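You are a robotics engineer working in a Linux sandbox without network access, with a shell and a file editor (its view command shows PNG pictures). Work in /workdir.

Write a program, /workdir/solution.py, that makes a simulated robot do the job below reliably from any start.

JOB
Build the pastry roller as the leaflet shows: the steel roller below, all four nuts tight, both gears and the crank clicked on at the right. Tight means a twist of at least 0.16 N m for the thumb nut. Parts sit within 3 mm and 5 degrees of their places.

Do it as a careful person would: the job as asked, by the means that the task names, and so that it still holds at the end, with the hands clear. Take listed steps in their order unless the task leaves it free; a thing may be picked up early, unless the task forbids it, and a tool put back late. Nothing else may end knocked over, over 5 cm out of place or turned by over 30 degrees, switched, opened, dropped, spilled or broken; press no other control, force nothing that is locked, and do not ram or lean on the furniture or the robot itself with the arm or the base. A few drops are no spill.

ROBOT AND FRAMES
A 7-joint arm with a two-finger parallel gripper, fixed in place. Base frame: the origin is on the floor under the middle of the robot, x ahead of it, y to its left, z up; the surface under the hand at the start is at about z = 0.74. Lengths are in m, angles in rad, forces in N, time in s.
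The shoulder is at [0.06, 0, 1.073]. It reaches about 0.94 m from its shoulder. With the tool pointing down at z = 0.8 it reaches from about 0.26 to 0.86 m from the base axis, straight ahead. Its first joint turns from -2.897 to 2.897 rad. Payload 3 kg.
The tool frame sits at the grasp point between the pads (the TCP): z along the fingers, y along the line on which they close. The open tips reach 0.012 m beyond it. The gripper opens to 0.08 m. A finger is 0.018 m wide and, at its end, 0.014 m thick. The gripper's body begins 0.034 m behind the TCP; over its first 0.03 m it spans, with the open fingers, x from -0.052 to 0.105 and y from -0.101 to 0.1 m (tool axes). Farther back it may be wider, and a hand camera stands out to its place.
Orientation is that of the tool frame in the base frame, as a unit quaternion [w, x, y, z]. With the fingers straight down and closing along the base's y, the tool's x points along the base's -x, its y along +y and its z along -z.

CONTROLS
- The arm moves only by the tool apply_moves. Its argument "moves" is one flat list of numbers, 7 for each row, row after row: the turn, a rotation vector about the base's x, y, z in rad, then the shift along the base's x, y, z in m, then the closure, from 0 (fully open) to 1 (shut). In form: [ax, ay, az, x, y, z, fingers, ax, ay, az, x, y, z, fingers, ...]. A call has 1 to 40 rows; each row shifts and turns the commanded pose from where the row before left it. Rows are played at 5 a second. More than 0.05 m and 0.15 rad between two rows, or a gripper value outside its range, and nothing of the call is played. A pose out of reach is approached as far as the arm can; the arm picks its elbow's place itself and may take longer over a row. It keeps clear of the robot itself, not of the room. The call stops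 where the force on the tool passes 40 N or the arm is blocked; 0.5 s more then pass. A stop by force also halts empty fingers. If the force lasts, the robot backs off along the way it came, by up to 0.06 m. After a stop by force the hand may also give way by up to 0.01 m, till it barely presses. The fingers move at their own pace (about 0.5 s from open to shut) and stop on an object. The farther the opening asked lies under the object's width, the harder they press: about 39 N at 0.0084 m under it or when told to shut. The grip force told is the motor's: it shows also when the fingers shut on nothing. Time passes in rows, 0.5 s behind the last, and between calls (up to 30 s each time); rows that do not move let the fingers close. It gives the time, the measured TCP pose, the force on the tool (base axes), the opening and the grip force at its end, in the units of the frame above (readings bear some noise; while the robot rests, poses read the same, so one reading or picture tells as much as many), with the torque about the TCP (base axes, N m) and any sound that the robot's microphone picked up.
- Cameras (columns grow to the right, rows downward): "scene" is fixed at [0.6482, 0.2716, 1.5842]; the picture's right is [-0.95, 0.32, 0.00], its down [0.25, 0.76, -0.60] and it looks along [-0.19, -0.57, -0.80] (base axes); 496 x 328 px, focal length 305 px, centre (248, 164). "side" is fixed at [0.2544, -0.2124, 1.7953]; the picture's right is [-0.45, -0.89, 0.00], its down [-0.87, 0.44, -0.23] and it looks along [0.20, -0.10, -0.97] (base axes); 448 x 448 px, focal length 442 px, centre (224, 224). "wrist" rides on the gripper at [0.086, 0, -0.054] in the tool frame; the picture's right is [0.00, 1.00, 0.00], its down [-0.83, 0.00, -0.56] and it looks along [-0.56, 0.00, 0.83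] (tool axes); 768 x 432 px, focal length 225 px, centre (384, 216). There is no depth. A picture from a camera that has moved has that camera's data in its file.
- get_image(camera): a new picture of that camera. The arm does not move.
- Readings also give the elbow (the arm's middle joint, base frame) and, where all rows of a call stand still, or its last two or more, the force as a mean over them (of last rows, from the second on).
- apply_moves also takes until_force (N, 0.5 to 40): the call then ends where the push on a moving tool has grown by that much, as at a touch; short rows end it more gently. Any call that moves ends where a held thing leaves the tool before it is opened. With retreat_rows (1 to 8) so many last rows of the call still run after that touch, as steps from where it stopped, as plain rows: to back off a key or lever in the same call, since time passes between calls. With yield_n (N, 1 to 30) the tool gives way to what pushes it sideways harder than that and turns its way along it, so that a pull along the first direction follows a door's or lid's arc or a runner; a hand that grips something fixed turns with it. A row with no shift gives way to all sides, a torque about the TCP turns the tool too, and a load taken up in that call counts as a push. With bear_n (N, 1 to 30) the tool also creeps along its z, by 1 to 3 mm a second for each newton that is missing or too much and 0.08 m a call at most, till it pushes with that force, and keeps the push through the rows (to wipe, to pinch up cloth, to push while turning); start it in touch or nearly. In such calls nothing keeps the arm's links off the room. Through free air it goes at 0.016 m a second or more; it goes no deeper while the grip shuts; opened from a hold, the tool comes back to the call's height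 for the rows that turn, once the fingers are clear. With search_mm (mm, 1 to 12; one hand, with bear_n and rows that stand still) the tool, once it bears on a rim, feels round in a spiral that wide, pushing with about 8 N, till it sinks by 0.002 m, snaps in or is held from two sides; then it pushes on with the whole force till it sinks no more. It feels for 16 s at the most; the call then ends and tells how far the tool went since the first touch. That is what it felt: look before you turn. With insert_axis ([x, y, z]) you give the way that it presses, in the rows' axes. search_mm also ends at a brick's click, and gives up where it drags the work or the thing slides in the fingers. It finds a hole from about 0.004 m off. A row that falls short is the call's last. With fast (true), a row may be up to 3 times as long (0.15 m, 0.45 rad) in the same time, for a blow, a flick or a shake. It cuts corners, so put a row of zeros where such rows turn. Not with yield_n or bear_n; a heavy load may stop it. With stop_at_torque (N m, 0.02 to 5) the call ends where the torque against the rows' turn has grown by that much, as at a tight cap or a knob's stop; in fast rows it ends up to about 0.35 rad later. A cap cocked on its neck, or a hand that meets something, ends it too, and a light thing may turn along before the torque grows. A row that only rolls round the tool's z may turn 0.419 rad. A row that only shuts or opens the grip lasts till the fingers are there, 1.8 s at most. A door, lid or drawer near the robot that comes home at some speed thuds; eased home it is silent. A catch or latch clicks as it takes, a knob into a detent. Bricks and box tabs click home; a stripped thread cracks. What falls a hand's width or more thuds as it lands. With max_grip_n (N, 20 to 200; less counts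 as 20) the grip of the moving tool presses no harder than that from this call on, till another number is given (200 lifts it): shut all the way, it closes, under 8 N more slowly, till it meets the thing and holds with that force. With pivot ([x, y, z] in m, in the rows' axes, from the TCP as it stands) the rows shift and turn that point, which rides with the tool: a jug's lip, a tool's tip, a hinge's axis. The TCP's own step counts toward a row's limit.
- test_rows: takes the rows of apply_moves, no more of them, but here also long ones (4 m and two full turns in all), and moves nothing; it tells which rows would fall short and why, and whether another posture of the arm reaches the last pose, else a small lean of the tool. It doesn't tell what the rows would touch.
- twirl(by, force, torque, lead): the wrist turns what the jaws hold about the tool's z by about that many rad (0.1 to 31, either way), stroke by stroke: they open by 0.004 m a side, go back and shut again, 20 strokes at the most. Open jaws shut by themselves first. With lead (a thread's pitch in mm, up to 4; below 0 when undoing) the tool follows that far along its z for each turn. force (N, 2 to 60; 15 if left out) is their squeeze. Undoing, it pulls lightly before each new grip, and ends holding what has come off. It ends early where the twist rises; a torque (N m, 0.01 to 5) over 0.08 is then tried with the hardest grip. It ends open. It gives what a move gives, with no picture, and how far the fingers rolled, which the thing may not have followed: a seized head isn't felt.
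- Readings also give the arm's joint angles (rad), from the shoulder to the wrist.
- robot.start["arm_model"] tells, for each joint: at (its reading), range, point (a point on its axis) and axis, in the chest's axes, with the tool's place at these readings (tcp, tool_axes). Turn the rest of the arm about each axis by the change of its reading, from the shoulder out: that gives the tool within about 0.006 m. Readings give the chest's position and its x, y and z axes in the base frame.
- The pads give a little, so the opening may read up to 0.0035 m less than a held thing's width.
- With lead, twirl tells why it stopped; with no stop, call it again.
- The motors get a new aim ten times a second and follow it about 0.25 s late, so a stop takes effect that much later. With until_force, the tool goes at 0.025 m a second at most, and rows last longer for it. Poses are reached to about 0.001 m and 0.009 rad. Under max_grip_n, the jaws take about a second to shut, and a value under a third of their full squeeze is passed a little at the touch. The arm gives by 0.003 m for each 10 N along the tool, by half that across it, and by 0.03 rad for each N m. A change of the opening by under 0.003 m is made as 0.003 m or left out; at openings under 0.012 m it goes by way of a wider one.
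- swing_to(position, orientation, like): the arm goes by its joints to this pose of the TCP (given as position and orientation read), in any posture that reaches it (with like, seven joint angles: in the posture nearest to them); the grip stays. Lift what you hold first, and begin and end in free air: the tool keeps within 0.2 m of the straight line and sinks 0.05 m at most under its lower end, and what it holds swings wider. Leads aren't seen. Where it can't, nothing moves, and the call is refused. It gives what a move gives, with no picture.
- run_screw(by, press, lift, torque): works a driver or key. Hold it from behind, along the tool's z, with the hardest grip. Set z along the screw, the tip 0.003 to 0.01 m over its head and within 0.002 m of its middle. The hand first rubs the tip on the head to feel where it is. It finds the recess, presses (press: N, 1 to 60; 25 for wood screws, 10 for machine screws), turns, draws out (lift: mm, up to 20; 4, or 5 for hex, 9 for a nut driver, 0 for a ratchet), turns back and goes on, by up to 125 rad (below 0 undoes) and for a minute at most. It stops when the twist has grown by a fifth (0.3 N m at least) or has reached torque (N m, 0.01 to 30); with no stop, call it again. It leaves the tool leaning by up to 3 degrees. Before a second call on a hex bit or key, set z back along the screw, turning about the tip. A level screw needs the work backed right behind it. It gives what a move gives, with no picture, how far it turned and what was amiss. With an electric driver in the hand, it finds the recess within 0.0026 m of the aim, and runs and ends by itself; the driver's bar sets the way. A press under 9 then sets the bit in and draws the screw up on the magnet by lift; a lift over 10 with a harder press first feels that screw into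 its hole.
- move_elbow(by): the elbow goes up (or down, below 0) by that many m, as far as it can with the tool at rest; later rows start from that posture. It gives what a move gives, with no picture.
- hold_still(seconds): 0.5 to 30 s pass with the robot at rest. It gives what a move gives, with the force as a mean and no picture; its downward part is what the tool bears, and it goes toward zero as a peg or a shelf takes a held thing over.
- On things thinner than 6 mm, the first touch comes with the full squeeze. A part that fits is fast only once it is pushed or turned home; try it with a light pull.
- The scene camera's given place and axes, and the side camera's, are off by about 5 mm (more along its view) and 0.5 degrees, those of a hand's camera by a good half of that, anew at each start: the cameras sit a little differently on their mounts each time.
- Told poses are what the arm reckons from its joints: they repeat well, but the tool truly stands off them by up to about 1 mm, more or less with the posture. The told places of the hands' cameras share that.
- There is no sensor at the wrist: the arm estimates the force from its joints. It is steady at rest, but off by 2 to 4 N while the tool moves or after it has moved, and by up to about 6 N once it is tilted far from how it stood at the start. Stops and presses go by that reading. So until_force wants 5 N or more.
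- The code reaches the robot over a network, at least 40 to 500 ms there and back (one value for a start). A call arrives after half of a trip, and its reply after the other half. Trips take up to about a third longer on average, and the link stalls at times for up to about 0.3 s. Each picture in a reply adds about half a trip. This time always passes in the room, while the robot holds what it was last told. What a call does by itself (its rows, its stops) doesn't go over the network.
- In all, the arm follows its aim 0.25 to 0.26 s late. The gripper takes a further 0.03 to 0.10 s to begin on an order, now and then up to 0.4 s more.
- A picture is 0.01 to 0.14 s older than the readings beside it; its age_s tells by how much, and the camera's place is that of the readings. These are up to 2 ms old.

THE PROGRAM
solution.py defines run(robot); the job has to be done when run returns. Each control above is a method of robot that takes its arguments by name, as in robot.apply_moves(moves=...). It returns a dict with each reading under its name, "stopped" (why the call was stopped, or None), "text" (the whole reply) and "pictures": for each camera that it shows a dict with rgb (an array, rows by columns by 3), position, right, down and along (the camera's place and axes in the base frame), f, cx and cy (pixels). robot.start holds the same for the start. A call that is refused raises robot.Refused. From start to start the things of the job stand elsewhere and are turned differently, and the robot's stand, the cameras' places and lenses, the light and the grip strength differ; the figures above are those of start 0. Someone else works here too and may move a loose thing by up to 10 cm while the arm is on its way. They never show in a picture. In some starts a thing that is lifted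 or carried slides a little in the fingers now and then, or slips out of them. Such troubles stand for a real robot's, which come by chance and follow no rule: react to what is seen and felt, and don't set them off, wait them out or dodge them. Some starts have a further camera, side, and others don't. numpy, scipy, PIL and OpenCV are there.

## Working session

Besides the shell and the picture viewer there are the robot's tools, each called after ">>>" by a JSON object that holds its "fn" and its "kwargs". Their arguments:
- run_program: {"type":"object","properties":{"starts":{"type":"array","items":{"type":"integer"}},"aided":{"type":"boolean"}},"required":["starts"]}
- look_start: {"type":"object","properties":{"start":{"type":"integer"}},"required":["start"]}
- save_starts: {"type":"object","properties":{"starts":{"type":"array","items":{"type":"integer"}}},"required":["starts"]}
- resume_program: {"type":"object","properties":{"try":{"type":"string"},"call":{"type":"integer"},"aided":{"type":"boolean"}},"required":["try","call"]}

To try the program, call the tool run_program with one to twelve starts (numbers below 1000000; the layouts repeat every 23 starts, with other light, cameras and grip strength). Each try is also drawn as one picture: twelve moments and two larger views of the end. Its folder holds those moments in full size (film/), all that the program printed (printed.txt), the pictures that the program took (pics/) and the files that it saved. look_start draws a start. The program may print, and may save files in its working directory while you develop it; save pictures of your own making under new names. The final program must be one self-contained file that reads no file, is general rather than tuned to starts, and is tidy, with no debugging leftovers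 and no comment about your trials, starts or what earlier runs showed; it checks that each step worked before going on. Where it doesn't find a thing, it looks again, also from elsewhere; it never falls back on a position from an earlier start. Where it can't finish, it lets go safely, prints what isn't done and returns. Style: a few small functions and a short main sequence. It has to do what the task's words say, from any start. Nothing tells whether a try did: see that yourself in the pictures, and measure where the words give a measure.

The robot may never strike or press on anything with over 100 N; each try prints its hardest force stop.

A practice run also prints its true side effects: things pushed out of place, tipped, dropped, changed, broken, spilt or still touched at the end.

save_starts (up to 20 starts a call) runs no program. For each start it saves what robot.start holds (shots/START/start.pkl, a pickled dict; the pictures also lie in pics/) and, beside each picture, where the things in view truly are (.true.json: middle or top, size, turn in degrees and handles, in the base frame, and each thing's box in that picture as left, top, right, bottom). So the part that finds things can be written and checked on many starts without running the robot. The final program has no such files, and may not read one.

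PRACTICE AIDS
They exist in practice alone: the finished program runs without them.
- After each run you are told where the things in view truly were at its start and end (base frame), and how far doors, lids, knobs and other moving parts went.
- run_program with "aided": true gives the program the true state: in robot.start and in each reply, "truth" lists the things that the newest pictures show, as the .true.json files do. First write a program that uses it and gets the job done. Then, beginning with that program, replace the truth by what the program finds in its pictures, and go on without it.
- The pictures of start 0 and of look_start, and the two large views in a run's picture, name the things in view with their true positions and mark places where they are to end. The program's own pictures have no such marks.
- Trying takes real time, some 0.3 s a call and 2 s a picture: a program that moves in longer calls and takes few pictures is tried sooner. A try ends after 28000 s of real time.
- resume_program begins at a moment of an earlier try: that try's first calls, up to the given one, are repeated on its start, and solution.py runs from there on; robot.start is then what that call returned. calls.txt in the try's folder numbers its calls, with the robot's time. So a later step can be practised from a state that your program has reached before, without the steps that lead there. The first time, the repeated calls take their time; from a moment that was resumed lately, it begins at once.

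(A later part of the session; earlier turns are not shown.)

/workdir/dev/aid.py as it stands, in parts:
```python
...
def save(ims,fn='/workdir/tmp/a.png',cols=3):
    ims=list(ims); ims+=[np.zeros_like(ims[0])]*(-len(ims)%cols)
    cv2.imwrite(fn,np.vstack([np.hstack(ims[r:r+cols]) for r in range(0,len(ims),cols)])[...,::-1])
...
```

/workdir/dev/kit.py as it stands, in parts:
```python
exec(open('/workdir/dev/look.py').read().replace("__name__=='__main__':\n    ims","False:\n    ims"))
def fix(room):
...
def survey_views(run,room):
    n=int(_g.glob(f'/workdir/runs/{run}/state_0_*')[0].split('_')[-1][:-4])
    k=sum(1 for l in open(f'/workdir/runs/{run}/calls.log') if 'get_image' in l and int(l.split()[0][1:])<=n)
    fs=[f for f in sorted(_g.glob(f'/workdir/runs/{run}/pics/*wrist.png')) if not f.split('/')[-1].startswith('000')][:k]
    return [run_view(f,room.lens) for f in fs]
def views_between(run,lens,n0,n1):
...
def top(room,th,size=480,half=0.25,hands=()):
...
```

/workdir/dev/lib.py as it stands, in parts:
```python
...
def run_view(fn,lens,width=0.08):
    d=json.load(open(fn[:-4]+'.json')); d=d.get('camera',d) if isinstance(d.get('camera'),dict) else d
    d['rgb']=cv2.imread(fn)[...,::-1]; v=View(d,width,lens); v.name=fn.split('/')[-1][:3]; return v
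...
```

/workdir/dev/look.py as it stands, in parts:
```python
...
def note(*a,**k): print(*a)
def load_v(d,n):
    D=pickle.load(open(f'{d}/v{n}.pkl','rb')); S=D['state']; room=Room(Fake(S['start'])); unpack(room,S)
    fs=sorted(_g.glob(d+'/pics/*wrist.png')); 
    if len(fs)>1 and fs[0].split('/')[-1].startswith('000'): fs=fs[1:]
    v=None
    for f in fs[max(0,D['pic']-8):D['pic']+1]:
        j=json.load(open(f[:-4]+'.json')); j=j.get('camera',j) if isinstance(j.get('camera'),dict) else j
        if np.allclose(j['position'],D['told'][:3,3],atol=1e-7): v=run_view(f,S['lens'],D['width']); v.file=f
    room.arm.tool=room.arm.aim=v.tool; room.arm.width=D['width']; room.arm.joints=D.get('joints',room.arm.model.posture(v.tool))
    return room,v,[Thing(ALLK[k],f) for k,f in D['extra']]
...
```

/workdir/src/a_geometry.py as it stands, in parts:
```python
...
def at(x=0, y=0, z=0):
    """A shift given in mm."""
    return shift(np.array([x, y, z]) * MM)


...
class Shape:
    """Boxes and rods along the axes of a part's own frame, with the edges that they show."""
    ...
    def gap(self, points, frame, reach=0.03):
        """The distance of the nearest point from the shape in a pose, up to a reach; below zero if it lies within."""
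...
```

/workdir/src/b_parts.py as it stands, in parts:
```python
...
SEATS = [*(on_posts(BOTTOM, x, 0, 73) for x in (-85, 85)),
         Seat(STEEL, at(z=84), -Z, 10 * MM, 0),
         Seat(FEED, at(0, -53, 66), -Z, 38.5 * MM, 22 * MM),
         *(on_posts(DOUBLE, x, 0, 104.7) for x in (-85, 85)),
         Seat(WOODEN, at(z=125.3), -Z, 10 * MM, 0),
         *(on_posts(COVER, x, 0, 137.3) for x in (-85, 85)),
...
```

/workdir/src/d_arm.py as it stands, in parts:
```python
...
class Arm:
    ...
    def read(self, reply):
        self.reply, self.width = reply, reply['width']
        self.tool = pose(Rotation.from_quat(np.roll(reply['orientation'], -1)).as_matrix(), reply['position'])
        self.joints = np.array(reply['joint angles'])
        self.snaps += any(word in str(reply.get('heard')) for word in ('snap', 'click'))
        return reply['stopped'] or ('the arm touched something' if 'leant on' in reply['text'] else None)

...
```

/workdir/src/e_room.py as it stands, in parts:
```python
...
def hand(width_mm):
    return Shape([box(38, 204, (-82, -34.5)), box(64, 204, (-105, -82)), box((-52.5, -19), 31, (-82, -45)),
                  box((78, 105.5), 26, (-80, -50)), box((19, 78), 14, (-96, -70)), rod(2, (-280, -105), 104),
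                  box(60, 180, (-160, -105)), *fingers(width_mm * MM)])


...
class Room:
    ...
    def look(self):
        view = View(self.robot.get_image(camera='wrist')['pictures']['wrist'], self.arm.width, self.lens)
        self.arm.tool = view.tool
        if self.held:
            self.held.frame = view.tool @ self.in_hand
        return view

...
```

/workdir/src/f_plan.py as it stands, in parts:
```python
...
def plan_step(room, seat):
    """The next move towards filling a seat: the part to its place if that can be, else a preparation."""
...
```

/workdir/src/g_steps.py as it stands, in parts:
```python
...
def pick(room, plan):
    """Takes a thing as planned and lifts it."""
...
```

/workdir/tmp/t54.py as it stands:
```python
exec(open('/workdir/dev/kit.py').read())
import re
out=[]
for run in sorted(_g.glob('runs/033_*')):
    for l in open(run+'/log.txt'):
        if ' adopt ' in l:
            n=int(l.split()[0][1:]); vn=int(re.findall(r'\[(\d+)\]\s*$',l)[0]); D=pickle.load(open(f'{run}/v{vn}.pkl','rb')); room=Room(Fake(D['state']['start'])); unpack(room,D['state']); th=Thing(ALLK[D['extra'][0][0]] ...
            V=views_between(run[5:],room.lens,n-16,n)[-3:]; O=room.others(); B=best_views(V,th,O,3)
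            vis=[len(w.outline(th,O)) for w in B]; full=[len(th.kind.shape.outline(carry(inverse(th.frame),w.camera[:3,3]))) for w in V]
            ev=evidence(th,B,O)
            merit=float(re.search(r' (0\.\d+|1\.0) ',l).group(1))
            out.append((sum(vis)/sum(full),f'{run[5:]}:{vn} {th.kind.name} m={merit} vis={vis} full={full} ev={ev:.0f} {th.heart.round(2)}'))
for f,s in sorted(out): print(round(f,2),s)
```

```bash
cd /workdir; python3 - <<'E'
import re
s=open('dev/kit.py').read()
s=s.replace("""    fs=[f for f in sorted(_g.glob(f'/workdir/runs/{run}/pics/*wrist.png')) if not f.split('/')[-1].startswith('000')]
    return [run_view(f,lens,max(w,1e-4))""","""    fs=[f for f in sorted(_g.glob(f'/workdir/runs/{run}/pics/*wrist.png'),key=picno) if picno(f)]
    fs=fs[len(fs)-len(ns):]
    return [run_view(f,lens,max(w,1e-4))""")
s=s.replace("""sorted(_g.glob(f'/workdir/runs/{run}/pics/*wrist.png')) if""","""sorted(_g.glob(f'/workdir/runs/{run}/pics/*wrist.png'),key=picno) if""")
open('dev/kit.py','w').write(s)
s=open('dev/look.py').read()
s=s.replace("def load_v(d,n):","def picno(f): return int(f.split('/')[-1].split('_')[0])\ndef load_v(d,n):").replace("fs=sorted(_g.glob(d+'/pics/*wrist.png'));","fs=sorted(_g.glob(d+'/pics/*wrist.png'),key=picno);")
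open('dev/look.py','w').write(s)
E
OMP_NUM_THREADS=1 timeout 550 python3 tmp/t54.py > tmp/o54.txt; wc -l tmp/o54.txt; head -12 tmp/o54.txt; echo; awk '{for(i=1;i<=NF;i++) if($i~/^ev=/){print substr($i,4),$0}}' tmp/o54.txt | sort -n | head -14
```

```text
101 tmp/o54.txt
0.0 033_start19:76 bearing cover m=0.81 vis=[] full=[130, 131, 88] ev=0 [0.31 0.42 0.8 ]
0.34 033_start2:59 bearing cover m=0.77 vis=[130] full=[130, 130, 121] ev=73 [0.35 0.56 0.75]
0.35 033_start17:100 thumb nut m=0.49 vis=[61, 31] full=[76, 95, 95] ev=28 [0.63 0.03 0.76]
0.38 033_start2:60 double bearing m=0.48 vis=[166] full=[166, 108, 166] ev=46 [0.28 0.57 0.79]
0.52 033_start22:37 bearing cover m=0.57 vis=[131, 73] full=[131, 130, 130] ev=119 [-0.02  0.51  0.75]
0.56 033_start18:16 bottom bearing m=0.49 vis=[110, 110] full=[130, 130, 130] ev=115 [0.13 0.53 0.75]
0.59 033_start22:18 bearing cover m=0.69 vis=[130, 101] full=[130, 130, 130] ev=130 [0.03 0.69 0.75]
0.6 033_start2:51 bearing cover m=0.49 vis=[55, 76, 76] full=[81, 132, 130] ev=-22 [0.32 0.4  0.75]
0.61 033_start19:27 double bearing m=0.72 vis=[108, 86, 91] full=[150, 152, 164] ev=143 [0.12 0.61 0.76]
0.62 033_start21:49 feed table m=0.64 vis=[200, 284] full=[249, 218, 308] ev=43 [1.13 0.37 0.81]
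0.67 033_start22:25 bottom bearing m=0.65 vis=[149, 149] full=[149, 149, 149] ev=177 [0.31 0.67 0.75]
0.69 033_start2:81 wooden roller m=0.69 vis=[145, 168, 158] full=[196, 243, 244] ev=213 [0.66 0.28 0.76]

-103 0.95 033_start18:26 cross bar m=0.59 vis=[107, 118, 120] full=[125, 118, 120] ev=-103 [0.01 0.49 0.76]
-76 0.86 033_start18:17 cross bar m=0.59 vis=[114, 120, 73] full=[118, 120, 118] ev=-76 [0.01 0.49 0.76]
-22 0.6 033_start2:51 bearing cover m=0.49 vis=[55, 76, 76] full=[81, 132, 130] ev=-22 [0.32 0.4  0.75]
0 0.0 033_start19:76 bearing cover m=0.81 vis=[] full=[130, 131, 88] ev=0 [0.31 0.42 0.8 ]
28 0.35 033_start17:100 thumb nut m=0.49 vis=[61, 31] full=[76, 95, 95] ev=28 [0.63 0.03 0.76]
43 0.62 033_start21:49 feed table m=0.64 vis=[200, 284] full=[249, 218, 308] ev=43 [1.13 0.37 0.81]
46 0.38 033_start2:60 double bearing m=0.48 vis=[166] full=[166, 108, 166] ev=46 [0.28 0.57 0.79]
73 0.34 033_start2:59 bearing cover m=0.77 vis=[130] full=[130, 130, 121] ev=73 [0.35 0.56 0.75]
92 1.0 033_start18:5 thumb nut m=0.66 vis=[57, 56, 58] full=[57, 58, 56] ev=92 [0.51 0.33 0.75]
93 1.0 033_start18:3 thumb nut m=0.67 vis=[58, 58, 59] full=[58, 59, 58] ev=93 [0.5  0.17 0.75]
94 1.0 033_start21:4 yellow gear m=0.63 vis=[98, 110, 99] full=[98, 99, 110] ev=94 [0.59 0.21 0.77]
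95 1.0 033_start21:1 thumb nut m=0.7 vis=[57, 57, 58] full=[57, 58, 57] ev=95 [0.54 0.13 0.75]
98 1.0 033_start18:1 thumb nut m=0.69 vis=[58, 57, 58] full=[58, 58, 57] ev=98 [0.45 0.22 0.75]
98 1.0 033_start18:8 thumb nut m=0.71 vis=[58, 58, 58] full=[58, 58, 58] ev=98 [0.41 0.17 0.75]
```

```bash
cd /workdir; grep -vE ' (sight|base|went|inspect|TRUE|again) ' runs/033_start18/log.txt | cut -c1-110 | sed -n 12,75p; python3 dev/look.py 033_start18:11 033_start18:17 033_start18:26 033_start18:16 033_start2:51 033_start2:60
```

```text
#211 missing [] 
#211 SEAT 0 bottom bearing cpu 0 wall 0 
#211 plan bottom bearing True 1.5 [ 127. -127.  0.  0.  0.  6.] 
#215 relook 0.28 [-0. -0.  1.1 -1.9 -0.3 0. ] 
#217 grip None -0.1 
#220 DROP bottom bearing 0.55 [ 18. 18. 217.] 0.0 
#221 TROUBLE the bottom bearing slipped out [13]
#283 adopt bottom bearing 0.49 [13. 53. 75.] [ 0. 0. -1.] [16]
#283 doubted bearing cover 
#283 doubted cross bar 
#283 adopt cross bar 0.59 [ 1. 49. 76.] [ 0.2 -0.2 1. ] [17]
#283 plan bottom bearing True 5.1 [ 119. -119.  16.  0.  15.  6.] 
#288 relook 0.79 [-0. -0. -0. -0.6 -0.2 0.3] 
#290 grip None -0.1 
#305 SEAT 1 bottom bearing cpu 184 wall 456 
#317 adopt bearing cover 0.67 [17. 61. 75.] [ 0. -0. 1.] [24]
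#317 doubted cross bar 
#317 adopt cross bar 0.75 [ 6. 54. 76.] [0. 0. 1.] [25]
#317 doubted cross bar 
#317 adopt cross bar 0.59 [ 1. 49. 76.] [ 0.2 -0.2 1. ] [26]
#317 plan bottom bearing False 3.8 [ 24. -24. 88.  0. 33. -6.] 
#321 relook 0.78 [ 0.1 -0.  0.1 0.3 -4.1 -0.2] 
#323 grip None -0.1 
#333 plan bottom bearing True 7.2 [101. 101. -42.  0. 15.  6.] 
#338 relook 0.6 [ 0. -2.6 -0. -0.8 -0.  0.2] 
#340 grip None -0.1 
#343 DROP bottom bearing 0.65 [214. -11. 230.] 0.0 
#344 TROUBLE the bottom bearing slipped out [30]
#356 adopt bottom bearing 0.66 [18. 60. 75.] [-1. 0. -0.] [31]
#356 doubted holder 
#356 adopt holder 0.72 [12. 72. 74.] [ 0. -0. 1.] [32]
#356 doubted bearing cover 
#356 adopt bearing cover 0.56 [ 9. 55. 75.] [-0. -0. 1.] [33]
#356 plan bottom bearing False 3.8 [-62. -80. 80.  8. 33.  0.] 
#360 relook 0.82 [-0.  0.  0. -0.  2.  0.3] 
#362 grip None 0.0 
#371 plan bottom bearing True 4.9 [101. 101. -42.  0. 15. -6.] 
#375 relook 0.92 [-0.  0.6 0. -2.7 -0.1 0.4] 
#377 grip None -0.1 
#395 SEAT 2 steel roller cpu 260 wall 670 
#395 plan steel roller True 2.1 [180.  0.  0.  0.  0.  0.] 
#401 relook 0.47 [-0.  0.1 0.1 -0.6 -0.1 0.3] 
#403 grip None -0.6 
#430 SEAT 3 feed table cpu 264 wall 696 
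#430 plan feed table True 2.9 [119. 119. -16. 56.  0. 53.] 
#435 relook 0.58 [0.1 0. 0.4 1.2 0. 0.2] 
#437 grip None 0.0 
#452 SEAT 4 double bearing cpu 266 wall 717 
#452 plan double bearing True 0.9 [ 0. -0. 90.  0.  0. -16.] 
#456 relook 0.75 [ 0.1 -0.  0.3 -0.  0.9 -0.1] 
#458 grip None -0.3 
#473 SEAT 5 double bearing cpu 268 wall 746 
#473 plan double bearing True 1.5 [ 0. -0. 90.  0.  0. -16.] 
#477 relook 0.84 [-0. -0. -0.5 -0.7 -0.5 0.4] 
#479 grip None -0.3 
#482 DROP double bearing 0.69 [ 98. 35. 234.] 0.0 
#483 TROUBLE the double bearing slipped out [63]
#508 adopt double bearing 0.58 [26. 49. 76.] [-0. -0. 1.] [66]
#508 doubted bearing cover 
#508 plan double bearing True 1.7 [ 0. -0. 90.  0. 15. -16.] 
#512 relook 0.81 [-0. -0. -0.2 0.2 -1.6 0.3] 
#514 grip None -0.3 
#529 SEAT 6 wooden roller cpu 361 wall 927 
#542 adopt bearing cover 0.65 [26. 72. 75.] [-0. -0. 1.] [73]
```

View /workdir/tmp/a.png

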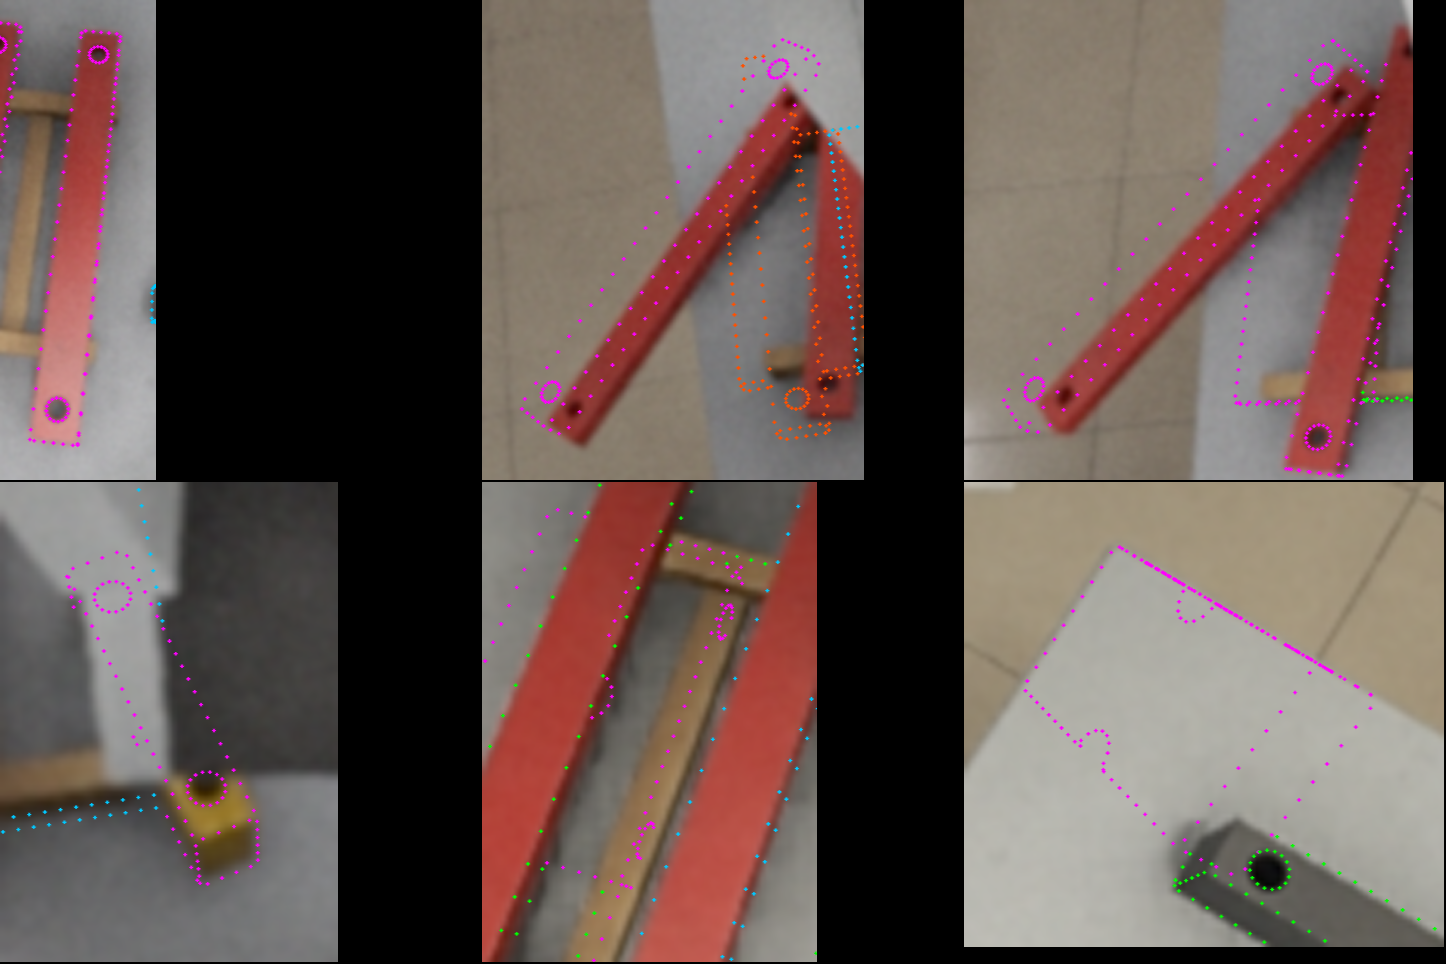

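```bash
cd /workdir; for s in 18 22 20 2; do echo == $s; grep -E 'stopped|heard|leant|REFUSED' runs/033_start$s/calls.log | grep -v 'changed by as much' | sed -E "s/\{[^}]*\}//; s/\| (orientation|torque|finger_force|mean force|t): [^|]*//g" | cut -c1-290 | head -24; done
```

```text
== 18
#61 swing_to REFUSED it found no way there; nothing moved
#343 apply_moves  | position: [0.2544, 0.6371, 0.9715] | force: [-2.9, 2.0, 1.4] | width: 0.0 | joint angles: [0.932, 0.723, 0.225, 1.333, 0.508, 1.517, -1.974] | heard: thud
#390 apply_moves  | position: [0.3518, 0.5521, 0.8811] | force: [-2.3, 4.0, -1.1] | width: 0.0159 | joint angles: [0.974, 1.084, 0.103, 0.86, 0.094, 1.979, -2.885] | the tool went since the first touch: [-0.0007, -0.0013, -0.039] | stopped in row 3: it sank and bears again, or is held from
#482 apply_moves  | position: [0.3055, 0.5239, 0.9757] | force: [0.2, 1.1, 1.2] | width: 0.0 | joint angles: [0.904, 0.202, 0.232, 2.072, -0.031, 0.869, 0.269] | heard: thud
#640 apply_moves  | position: [0.062, 0.5349, 0.8077] | force: [0.0, -0.8, -1.7] | width: 0.0194 | joint angles: [1.527, 0.431, 0.037, 2.265, -0.03, 0.445, -0.55] | heard: thud, thud
#693 swing_to REFUSED it found no way there; nothing moved
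#698 swing_to REFUSED it found no way there; nothing moved
#771 swing_to REFUSED it found no way there; nothing moved
#828 swing_to REFUSED it found no way there; nothing moved
== 22
#52 swing_to REFUSED it found no way there; nothing moved
#57 swing_to REFUSED it found no way there; nothing moved
#59 swing_to REFUSED it found no way there; nothing moved
#87 apply_moves  | position: [0.1351, 0.5215, 0.9577] | force: [1.1, 0.5, 0.0] | width: 0.0 | joint angles: [1.578, 0.089, -0.152, 2.278, 0.026, 0.771, -0.164] | heard: thud
#158 apply_moves  | position: [0.0658, 0.541, 0.9584] | force: [-0.5, -0.3, 0.3] | width: 0.0 | joint angles: [1.658, 0.072, -0.072, 2.358, -0.44, 0.552, 0.991] | stopped in row 4: the held thing left the tool; the commanded pose is now the measured one
#173 swing_to REFUSED it found no way there; nothing moved
#196 apply_moves  | position: [0.1939, 0.6257, 0.9483] | force: [2.4, 2.9, -0.3] | width: 0.0 | joint angles: [1.018, 0.316, 0.363, 2.182, 0.379, 0.213, -1.504] | heard: thud
#252 apply_moves  | position: [0.2119, 0.4622, 0.9685] | force: [0.4, -0.1, -0.7] | width: 0.0 | joint angles: [1.185, -0.035, 0.068, 2.4, 0.003, 0.782, -1.857] | heard: thud, thud
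#374 swing_to REFUSED it found no way there; nothing moved
#375 apply_moves  | position: [-0.3039, 0.5468, 1.0015] | force: [-0.3, -0.9, 1.1] | width: 0.0 | joint angles: [1.878, 0.661, 0.4, 1.29, -0.215, 1.567, 0.119] | stopped in row 22: the arm was blocked (arm near the robot's body); the commanded pose is now the measured one
#412 swing_to REFUSED it found no way there; nothing moved
#417 swing_to REFUSED it found no way there; nothing moved
#419 swing_to REFUSED it found no way there; nothing moved
#483 swing_to REFUSED it found no way there; nothing moved
#488 swing_to REFUSED it found no way there; nothing moved
#490 swing_to REFUSED it found no way there; nothing moved
#530 swing_to REFUSED it found no way there; nothing moved
#535 swing_to REFUSED it found no way there; nothing moved
#537 swing_to REFUSED it found no way there; nothing moved
#590 swing_to REFUSED it found no way there; nothing moved
#595 swing_to REFUSED it found no way there; nothing moved
#597 swing_to REFUSED it found no way there; nothing moved
#637 swing_to REFUSED it found no way there; nothing moved
#642 swing_to REFUSED it found no way there; nothing moved
== 20
#61 swing_to REFUSED it found no way there; nothing moved
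#171 apply_moves  | position: [0.4625, 0.405, 0.9591] | force: [0.7, 1.8, -1.4] | width: 0.0 | joint angles: [0.892, 0.208, -0.106, 2.107, 0.033, 0.834, -0.766] | heard: thud
#200 apply_moves  | position: [0.4245, 0.4233, 0.8428] | force: [0.0, 2.2, 0.5] | width: 0.0258 | joint angles: [0.784, 0.398, 0.073, 2.189, -0.072, 0.56, -1.058] | stopped in row 3: the force on the tool passed its limit at 40 N (the readings are from after the stop); the commanded pose i
#205 apply_moves  | position: [0.4241, 0.4234, 0.8442] | force: [1.1, 0.5, -0.9] | width: 0.0258 | joint angles: [0.803, 0.394, 0.056, 2.19, -0.045, 0.559, -1.079] | stopped in row 3: the force on the tool passed its limit at 40 N (the readings are from after the stop); the commanded pose 
#210 apply_moves  | position: [0.4244, 0.4239, 0.8409] | force: [-0.2, 0.9, -0.4] | width: 0.0258 | joint angles: [0.787, 0.403, 0.072, 2.185, -0.07, 0.559, -1.059] | stopped in row 3: the force on the tool passed its limit at 40 N (the readings are from after the stop); the commanded pose
#215 apply_moves  | position: [0.4243, 0.4239, 0.8431] | force: [0.6, 0.7, -1.5] | width: 0.0258 | joint angles: [0.805, 0.396, 0.054, 2.189, -0.049, 0.559, -1.075] | stopped in row 3: the force on the tool passed its limit at 40 N (the readings are from after the stop); the commanded pose
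#327 apply_moves  | position: [0.4482, 0.4865, 0.992] | force: [1.1, 0.8, -0.8] | width: 0.0 | joint angles: [0.867, 0.3, 0.033, 1.878, -0.014, 0.965, 0.08] | heard: thud
#426 apply_moves  | position: [0.3311, 0.5242, 0.9372] | force: [0.2, 0.8, -1.0] | width: 0.0 | joint angles: [1.15, 0.291, -0.059, 2.049, 0.023, 0.805, 0.112] | heard: thud
#659 apply_moves  | position: [0.4781, 0.3248, 0.9199] | force: [3.1, 2.7, -1.0] | width: 0.0265 | joint angles: [0.625, 0.169, 0.035, 2.281, -0.007, 0.698, -0.737] | the tool went since the first touch: [-0.0001, 0.0021, -0.0073] | stopped in row 3: it sank and bears again, or is held fro
#737 apply_moves  | position: [0.5538, 0.2994, 0.8333] | force: [1.4, 0.8, -2.0] | width: 0.0 | joint angles: [0.298, 0.543, 0.162, 1.957, 0.407, 0.883, 0.853] | stopped in row 2: the held thing left the tool; the commanded pose is now the measured one
#781 apply_moves  | position: [0.5158, 0.3316, 0.8274] | force: [4.4, -2.2, -7.1] | width: 0.0394 | joint angles: [0.202, 0.878, 0.134, 1.63, 0.881, 1.607, 0.571] | heard: snap
#794 apply_moves  | position: [0.5524, 0.3012, 0.8789] | force: [0.2, 1.7, -1.8] | width: 0.0 | joint angles: [0.19, 0.44, 0.3, 2.007, 0.253, 0.869, 0.991] | heard: thud
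#837 apply_moves  | position: [0.5163, 0.3309, 0.8691] | force: [7.8, -1.4, 0.4] | width: 0.0394 | joint angles: [0.419, 0.407, 0.138, 2.07, 0.387, 0.829, 0.962] | heard: snap
== 2
#138 apply_moves  | position: [0.5926, 0.3212, 0.9231] | force: [1.5, -0.1, -0.9] | width: 0.0 | joint angles: [0.658, 0.401, -0.12, 1.923, 0.047, 0.829, -0.337] | heard: thud
#174 swing_to  | position: [0.5439, 0.3143, 0.9315] | force: [1.0, 1.2, -0.3] | width: 0.0 | joint angles: [0.557, 0.26, 0.019, 2.115, -0.003, 0.754, -0.717] | heard: thud | stopped: the held thing left the tool; the commanded pose is now the measured one
#357 apply_moves  | position: [0.5956, 0.296, 1.0157] | force: [-0.1, 1.1, -0.5] | width: 0.0 | joint angles: [0.609, 0.522, 0.009, 1.454, -0.332, 1.616, -1.08] | heard: thud
#912 apply_moves  | position: [0.5516, 0.2001, 0.9559] | force: [1.5, 1.3, -0.4] | width: 0.0 | joint angles: [0.396, 0.105, -0.005, 2.257, -0.023, 0.785, -1.161] | heard: thud
#1054 apply_moves  | position: [0.4121, 0.271, 0.9504] | force: [0.5, 1.2, -1.3] | width: 0.0 | joint angles: [0.815, -0.119, -0.161, 2.553, -0.031, 0.705, -0.824] | heard: thud
#1132 apply_moves  | position: [0.5091, 0.0742, 0.96] | force: [-0.5, 1.7, -0.8] | width: 0.0 | joint angles: [0.084, -0.106, 0.08, 2.512, 0.01, 0.74, -1.023] | heard: thud
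#1277 apply_moves  | position: [0.5053, 0.0161, 0.8286] | force: [0.2, -9.7, -2.6] | width: 0.0393 | joint angles: [-0.471, 0.394, 0.218, 2.36, 1.021, 1.037, -2.669] | heard: snap
#1298 apply_moves  | position: [0.5058, 0.0198, 0.8684] | force: [-0.5, -12.8, -3.7] | width: 0.0396 | joint angles: [-0.188, 0.112, 0.171, 2.539, 0.611, 0.588, 1.028] | heard: snap
#1350 apply_moves  | position: [0.566, -0.0263, 0.8307] | force: [0.3, -10.9, -3.2] | width: 0.021 | joint angles: [-0.309, 0.337, 0.211, 2.347, 0.48, 0.518, -2.11] | heard: snap
```

```bash
cd /workdir; sed -n 636,641p runs/033_start18/calls.log | sed -E "s/\| (orientation|torque|finger_force|mean force|t): [^|]*//g" | cut -c1-220; awk -F'[# ]' '$2>=620 && $2<=660' runs/033_start18/log.txt | cut -c1-140; echo; awk -F'[# ]' '$2>=168 && $2<=240' runs/033_start20/log.txt | cut -c1-140;  echo; awk -F'[# ]' '$2>=170 && $2<=350' runs/033_start2/log.txt | cut -c1-140 | grep -v ' sight'
```

```text
#636 apply_moves {'moves': '3 rows'} | position: [0.0612, 0.5359, 0.8117] | force: [1.3, 0.1, 0.5] | width: 0.0296 | joint angles: [1.545, 0.422, 0.021, 2.264, -0.014, 0.454, -0.559]
#637 get_image {'camera': 'wrist'} | taken
#638 apply_moves {'moves': '5 rows', 'until_force': 12} | position: [0.0612, 0.535, 0.7623] | force: [-1.6, -0.5, 0.6] | width: 0.0296 | joint angles: [1.541, 0.548, 0.023, 2.236, -0.028, 0.358, -0.548]
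#639 apply_moves {'moves': '7 rows'} | position: [0.0622, 0.5346, 0.7623] | force: [-0.9, -0.9, 0.5] | width: 0.0194 | joint angles: [1.539, 0.546, 0.024, 2.238, -0.028, 0.356, -0.552]
#640 apply_moves {'moves': '4 rows'} | position: [0.062, 0.5349, 0.8077] | force: [0.0, -0.8, -1.7] | width: 0.0194 | joint angles: [1.527, 0.431, 0.037, 2.265, -0.03, 0.445, -0.55] | heard: thud, thud
#641 get_image {'camera': 'wrist'} | taken
#620 sight 0.29 0.84 [ 0.2 0.4 -0.  0.4 0.5 2.1] [89]
#624 sight 0.86 0.85 [ 0. -0.1 0.  0.1 0.1 -0.1] [90]
#624 base 0.58 0.58 [-0. -0.1 -0.6 -0.1] [-0. -0.1 -0.6 -0.1] 
#626 sight 0.74 0.75 [ 0.  0.1 -0.  0.  0. -0. ] [91]
#628 sight 0.77 0.77 [-0. -0. -0. 0. -0. -0.] [92]
#630 sight 0.64 0.65 [ 0. -0.1 0. -0.  0. -0.2] [93]
#630 went 17.1 16.4 [1.8, 2.2, -0.4] 0 
#633 inspect 0.7 [ 0.1 0.1 -0.1 -0.1 -0.6 -0.9] [94]
#633 TRUE [ 0.5 -0. -2. ] 
#633 SEAT 9 cross bar cpu 426 wall 1075 
#633 plan cross bar True 1.3 [ 0. 180.  0.  0.  0.  5.] 
#637 relook 0.69 [-0. -0.1 0.1 -0.1 -0.5 0.5] 
#639 grip None -0.6 
#641 sight 0.78 0.87 [ 0.  0. -0.  0.1 0.3 0. ] [95]
#645 sight 0.76 0.73 [ 0. -0. -0. -0.1 0.1 -0.1] [96]
#645 base 0.56 0.58 [0.1 0.2 0. 0.1] [0.1 0.2 0. 0. ] 
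#647 sight 0.73 0.66 [ 0. -0.1 -0. -0.  0. -0. ] [97]
#649 sight 0.6 0.8 [-0. -0.1 -0.  0.  0.  0. ] [98]
#651 sight 0.74 0.89 [ 0. -0. -0.1 0.1 0.1 0.1] [99]
#651 went -0.9 0.0 [-0.3, -1.8, 4.2] 0 
#654 inspect 0.79 [-0.1 1.  0.1 0.8 -0.  1.4] [100]
#654 TRUE [ 1.1 0.2 -2.4] 
#654 SEAT 10 cross bar cpu 427 wall 1091 
#654 plan cross bar True 2.6 [ -0. -165.  -0.  0.  0.  5.] 
#658 relook 0.06 [ -2.3  2.1 -12.5 -3.8  0.3  0.7] 
#660 grip None -20.0 

#168 grip None 0.0 
#170 sight 0.71 0.8 [ 0.6 0.6 0.2 -0.1 0.5 0.9] [12]
#171 DROP bottom bearing 0.77 [ 21. 22. 217.] 0.0 
#172 TROUBLE the bottom bearing slipped out [13]
#173 inspect 0.0 [ 0.1 -1.2 1. -1.4 -0.8 -0.2] [14]
#185 base 0.77 0.77 [ 0.1 -0.6 -0.3 0.1] [ 0.2 -0.6 -0.3 0.2] 
#185 again 0.0 [-0.9 3.6 -0.1 -0.5 -1.6 1.4] [15]
#197 adopt bottom bearing 0.79 [44. 39. 76.] [-0. 0. 1.] [16]
#197 plan bottom bearing True 2.9 [ 127. -127.  0.  0.  33.  6.] 
#201 TROUBLE the arm was stopped: stopped in row 3: the force on the tool passed its limit at 40 N (the readings are from after the stop); t
#202 plan bottom bearing True 2.9 [ 127. -127.  0.  0.  33.  6.] 
#206 TROUBLE the arm was stopped: stopped in row 3: the force on the tool passed its limit at 40 N (the readings are from after the stop); t
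#207 plan bottom bearing True 2.9 [ 127. -127.  0.  0.  33.  6.] 
#211 TROUBLE the arm was stopped: stopped in row 3: the force on the tool passed its limit at 40 N (the readings are from after the stop); t
#212 plan bottom bearing True 2.9 [ 127. -127.  0.  0.  33.  6.] 
#216 TROUBLE the arm was stopped: stopped in row 3: the force on the tool passed its limit at 40 N (the readings are from after the stop); t
#217 plan bottom bearing True 2.9 [ 127. -127.  0.  0.  33.  6.] 
#221 relook 0.66 [ 0.  0.  0.3 -0.3 0.7 0.3] 
#223 grip None 0.0 
#225 sight 0.43 0.74 [ 0.3 0.2 0. -1.1 0.6 2.5] [21]
#229 sight 0.85 0.82 [-0.1 0.1 -0. -0.1 -0.  0.1] [22]
#229 base 0.79 0.79 [-0.1 0.8 -0.3 -0.3] [-0.1 0.8 -0.3 -0.3] 
#231 sight 0.85 0.85 [-0.1 -0. -0.  0.  0. -0. ] [23]
#233 sight 0.86 0.85 [-0.1 -0.  0. -0.  0.  0. ] [24]
#235 sight 0.83 0.87 [-0.  0.2 -0. -0.1 0.  0.1] [25]
#235 went 64.3 63.8 [0.9, -0.2, -2.5] 0 
#238 inspect 0.9 [-0.3 -0.6 -0.9 0.3 -0.6 1. ] [26]
#238 TRUE [-0.2 0.5 -1.5] 
#238 SEAT 2 steel roller cpu 21 wall 135 
#238 plan steel roller True 2.5 [178.  0. 23.  0.  0.  0.] 

#170 grip None -0.1 
#175 TROUBLE the bottom bearing slipped out [9]
#176 inspect 0.0 [-0.2 -1.2 -0.1 -1.1 -0.6 -0.4] [10]
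#188 base 0.74 0.74 [-0.1 -0.1 -0.2 -0.1] [-0.1 -0. -0.2 -0.1] 
#188 again 0.0 [-0.5 0.3 0.4 0.6 -0.3 -2.4] [11]
#200 adopt bottom bearing 0.67 [58. 34. 75.] [-1. -0. 0.] [12]
#200 plan bottom bearing False 13.1 [-76. 58. -58. -9. -2.  0.] 
#204 relook 0.81 [ 0.1 -0.  0. -0.1 0.5 0.5] 
#205 grip stopped in row 4: the force on the tool changed by as much as was asked; the commanded pose now lies on the row's line, as far alo
#207 TROUBLE the grip on the bottom bearing failed [13]
#219 adopt bottom bearing 0.74 [68. 35. 75.] [-1. 0. 0.] [14]
#219 plan bottom bearing False 3.8 [-62. -80. 80.  8. 15.  0.] 
#223 relook 0.9 [ 0. -0. -0.  0.3 0.8 -0.1] 
#225 grip None -0.1 
#234 plan bottom bearing True 3.9 [ 91. -91. 52.  0. 15.  6.] 
#238 relook 0.94 [-0. -0.8 -0.  0.9 0.1 -1.6] 
#240 grip None -0.1 
#246 base 0.96 0.96 [-0.1 0.5 -1.4 0.1] [-0.1 0.5 -1.4 0.1] 
#252 went 38.2 39.5 [-0.9, 0.7, -1.6] 0 
#255 inspect 0.95 [ 0.3 -0.1 -0.5 -0.5 -0.3 -0.7] [22]
#255 TRUE [-1.3 0.1 0.2] 
#255 SEAT 1 bottom bearing cpu 54 wall 224 
#255 plan bottom bearing False 13.1 [-62. -80. 80.  9.  2.  0.] 
#259 relook 0.72 [ 0. -0.  0.  0.  0.7 0.2] 
#260 grip stopped in row 4: the force on the tool changed by as much as was asked; the commanded pose now lies on the row's line, as far alo
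#262 TROUBLE the grip on the bottom bearing failed [23]
#274 adopt bottom bearing 0.73 [68. 35. 75.] [-1. 0. 0.] [24]
#274 plan bottom bearing False 13.1 [-76. 58. -58. -9. -2.  0.] 
#278 relook 0.79 [ 0.3 -0.  0. -0.  0.8 0.1] 
#279 grip stopped in row 4: the force on the tool changed by as much as was asked; the commanded pose now lies on the row's line, as far alo
#281 TROUBLE the grip on the bottom bearing failed [25]
#293 adopt bottom bearing 0.74 [68. 35. 75.] [-1. 0. 0.] [26]
#293 plan bottom bearing False 13.1 [-62. -80. 80.  9.  2.  0.] 
#297 relook 0.82 [ 0.1 -0.  0.1 -0.  0.5 -0.1] 
#298 grip stopped in row 4: the force on the tool changed by as much as was asked; the commanded pose now lies on the row's line, as far alo
#300 TROUBLE the grip on the bottom bearing failed [27]
#312 adopt bottom bearing 0.74 [68. 35. 75.] [-1. 0. 0.] [28]
#312 plan bottom bearing False 13.1 [-62. -80. 80.  9.  2.  0.] 
#316 relook 0.76 [ 0.2 0.  0. -0.  1.1 0. ] 
#317 grip stopped in row 4: the force on the tool changed by as much as was asked; the commanded pose now lies on the row's line, as far alo
#319 TROUBLE the grip on the bottom bearing failed [29]
#331 adopt bottom bearing 0.73 [68. 35. 75.] [-1. -0. 0.] [30]
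#331 plan bottom bearing False 13.1 [-76. 58. -58. -9. -2.  0.] 
#335 relook 0.78 [ 0.2 -0.  0. -0.  0.6 0.2] 
#337 grip None -0.1 
#347 plan bottom bearing True 3.9 [ 91. 91. -52.  0. 15.  6.] 
```

```bash
cd /workdir; sed -n '198,200p;218,222p' runs/033_start20/calls.log | sed -E "s/\| (torque|finger_force|mean force|t): [^|]*//g; s/([0-9]\.[0-9]{3})[0-9]+/\1/g" | cut -c1-330; sed -n '258,262p' runs/033_start2/calls.log | sed -E "s/\| (torque|finger_force|mean force|t): [^|]*//g; s/([0-9]\.[0-9]{3})[0-9]+/\1/g" | cut -c1-330; cat > tmp/t55.py <<'E'
exec(open('/workdir/dev/kit.py').read())
room,v,ex=load_v('/workdir/runs/033_start20',17)
cloud=room.cloud(); seat=SEATS[1]; plan=plan_step(room,seat); T=plan.pick.tool@at(z=-50); print(T.round(3),plan.pick.opening)
H=hand(26)
for up in (0,10,20,40,60,80):
    t=at(z=up)@T; 
    print(up,[round(1000*Shape([s]).gap(cloud,t)) for s in H.solids])
ims=[top(room,plan.thing,hands=[T],half=0.18)]
im=(255*(np.clip(v.image,0,255)/255.)**0.75).astype(np.uint8)[::-1,::-1][:,144:624]; ims.append(np.pad(im,((0,48),(0,0),(0,0))))
room,v,ex=load_v('/workdir/runs/033_start2',23)
im=(255*(np.clip(v.image,0,255)/255.)**0.75).astype(np.uint8)[::-1,::-1][:,144:624]; ims.append(np.pad(im,((0,48),(0,0),(0,0))))
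save(ims)
E
OMP_NUM_THREADS=1 timeout 300 python3 tmp/t55.py
```

```text
#198 apply_moves {'moves': '1 rows'} | position: [0.461, 0.356, 0.999] | orientation: [0.113, 0.714, -0.681, 0.121] | force: [1.5, 0.7, -1.5] | width: 0.025 | joint angles: [0.829, 0.173, -0.026, 2.011, -0.257, 1.201, -0.695]
#199 swing_to {'position': [0.424, 0.423, 0.915], 'like': [0.827, 0.245, 0.032, 2.182, -0.011, 0.713, -1.106], 'orientation': [2.617e-05, 0.834, -0.551, -0.000]} | position: [0.424, 0.423, 0.915] | orientation: [-0.001, 0.835, -0.55, 0.0] | force: [-0.3, 0.5, -1.3] | width: 0.025 | joint angles: [0.778, 0.246, 0.084, 2.185, -0.0
#200 apply_moves {'moves': '3 rows'} | position: [0.424, 0.423, 0.842] | orientation: [0.002, 0.833, -0.553, 0.004] | force: [0.0, 2.2, 0.5] | width: 0.025 | joint angles: [0.784, 0.398, 0.073, 2.189, -0.072, 0.56, -1.058] | stopped in row 3: the force on the tool passed its limit at 40 N (the readings are from after the stop); 
#218 apply_moves {'moves': '1 rows'} | position: [0.423, 0.422, 0.917] | orientation: [0.0, 0.834, -0.552, 0.0] | force: [-0.1, -0.6, -1.0] | width: 0.025 | joint angles: [0.782, 0.243, 0.08, 2.187, -0.028, 0.714, -1.093]
#219 swing_to {'position': [0.424, 0.423, 0.915], 'like': [0.827, 0.245, 0.032, 2.182, -0.011, 0.713, -1.106], 'orientation': [2.617e-05, 0.834, -0.551, -0.000]} | position: [0.424, 0.422, 0.915] | orientation: [0.0, 0.834, -0.552, 0.0] | force: [0.8, -0.2, -0.9] | width: 0.025 | joint angles: [0.78, 0.244, 0.079, 2.185, -0.03, 
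#220 apply_moves {'moves': '3 rows'} | position: [0.424, 0.424, 0.819] | orientation: [0.002, 0.834, -0.552, 0.002] | force: [-2.2, 1.7, -0.2] | width: 0.025 | joint angles: [0.787, 0.452, 0.072, 2.18, -0.073, 0.515, -1.059]
#221 get_image {'camera': 'wrist'} | taken
#222 apply_moves {'moves': '5 rows', 'until_force': 12} | position: [0.423, 0.423, 0.771] | orientation: [0.002, 0.837, -0.548, 0.003] | force: [1.2, 2.2, -1.1] | width: 0.025 | joint angles: [0.813, 0.567, 0.044, 2.157, -0.07, 0.424, -1.07]
#258 apply_moves {'moves': '5 rows'} | position: [0.682, 0.363, 0.807] | orientation: [0.139, 0.855, 0.494, -0.07] | force: [1.9, 1.4, -1.2] | width: 0.033 | joint angles: [0.588, 0.974, 0.002, 1.23, -0.3, 1.119, -3.444]
#259 get_image {'camera': 'wrist'} | taken
#260 apply_moves {'moves': '6 rows', 'until_force': 12} | position: [0.683, 0.357, 0.791] | orientation: [0.141, 0.855, 0.494, -0.069] | force: [1.1, 0.3, 2.2] | width: 0.033 | joint angles: [0.579, 0.995, 0.003, 1.237, -0.312, 1.089, -3.438] | stopped in row 4: the force on the tool changed by as much as was asked; the commande
#261 apply_moves {'moves': '2 rows'} | position: [0.683, 0.358, 0.791] | orientation: [0.139, 0.856, 0.494, -0.07] | force: [0.9, 0.3, 2.7] | width: 0.033 | joint angles: [0.576, 0.995, 0.007, 1.236, -0.309, 1.091, -3.44]
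#262 get_image {'camera': 'wrist'} | taken
[[ 0.39 -0.92 -0.    0.42]
 [-0.92 -0.39  0.    0.42]
 [-0.    0.   -1.    0.82]
 [ 0.    0.    0.    1.  ]] 0.026000000000000002
0 [16, 3, 10, 2, 30, 16, 11, 30, 30, 30, 30, 30, 30]
10 [16, 3, 10, 2, 30, 24, 21, 30, 30, 30, 30, 30, 30]
20 [16, 8, 10, 2, 30, 30, 30, 30, 30, 30, 30, 30, 30]
40 [16, 27, 10, 2, 30, 30, 30, 30, 30, 30, 30, 30, 30]
60 [16, 30, 14, 16, 30, 30, 30, 30, 30, 30, 30, 30, 30]
80 [25, 30, 30, 30, 30, 30, 30, 30, 30, 30, 30, 30, 30]
```

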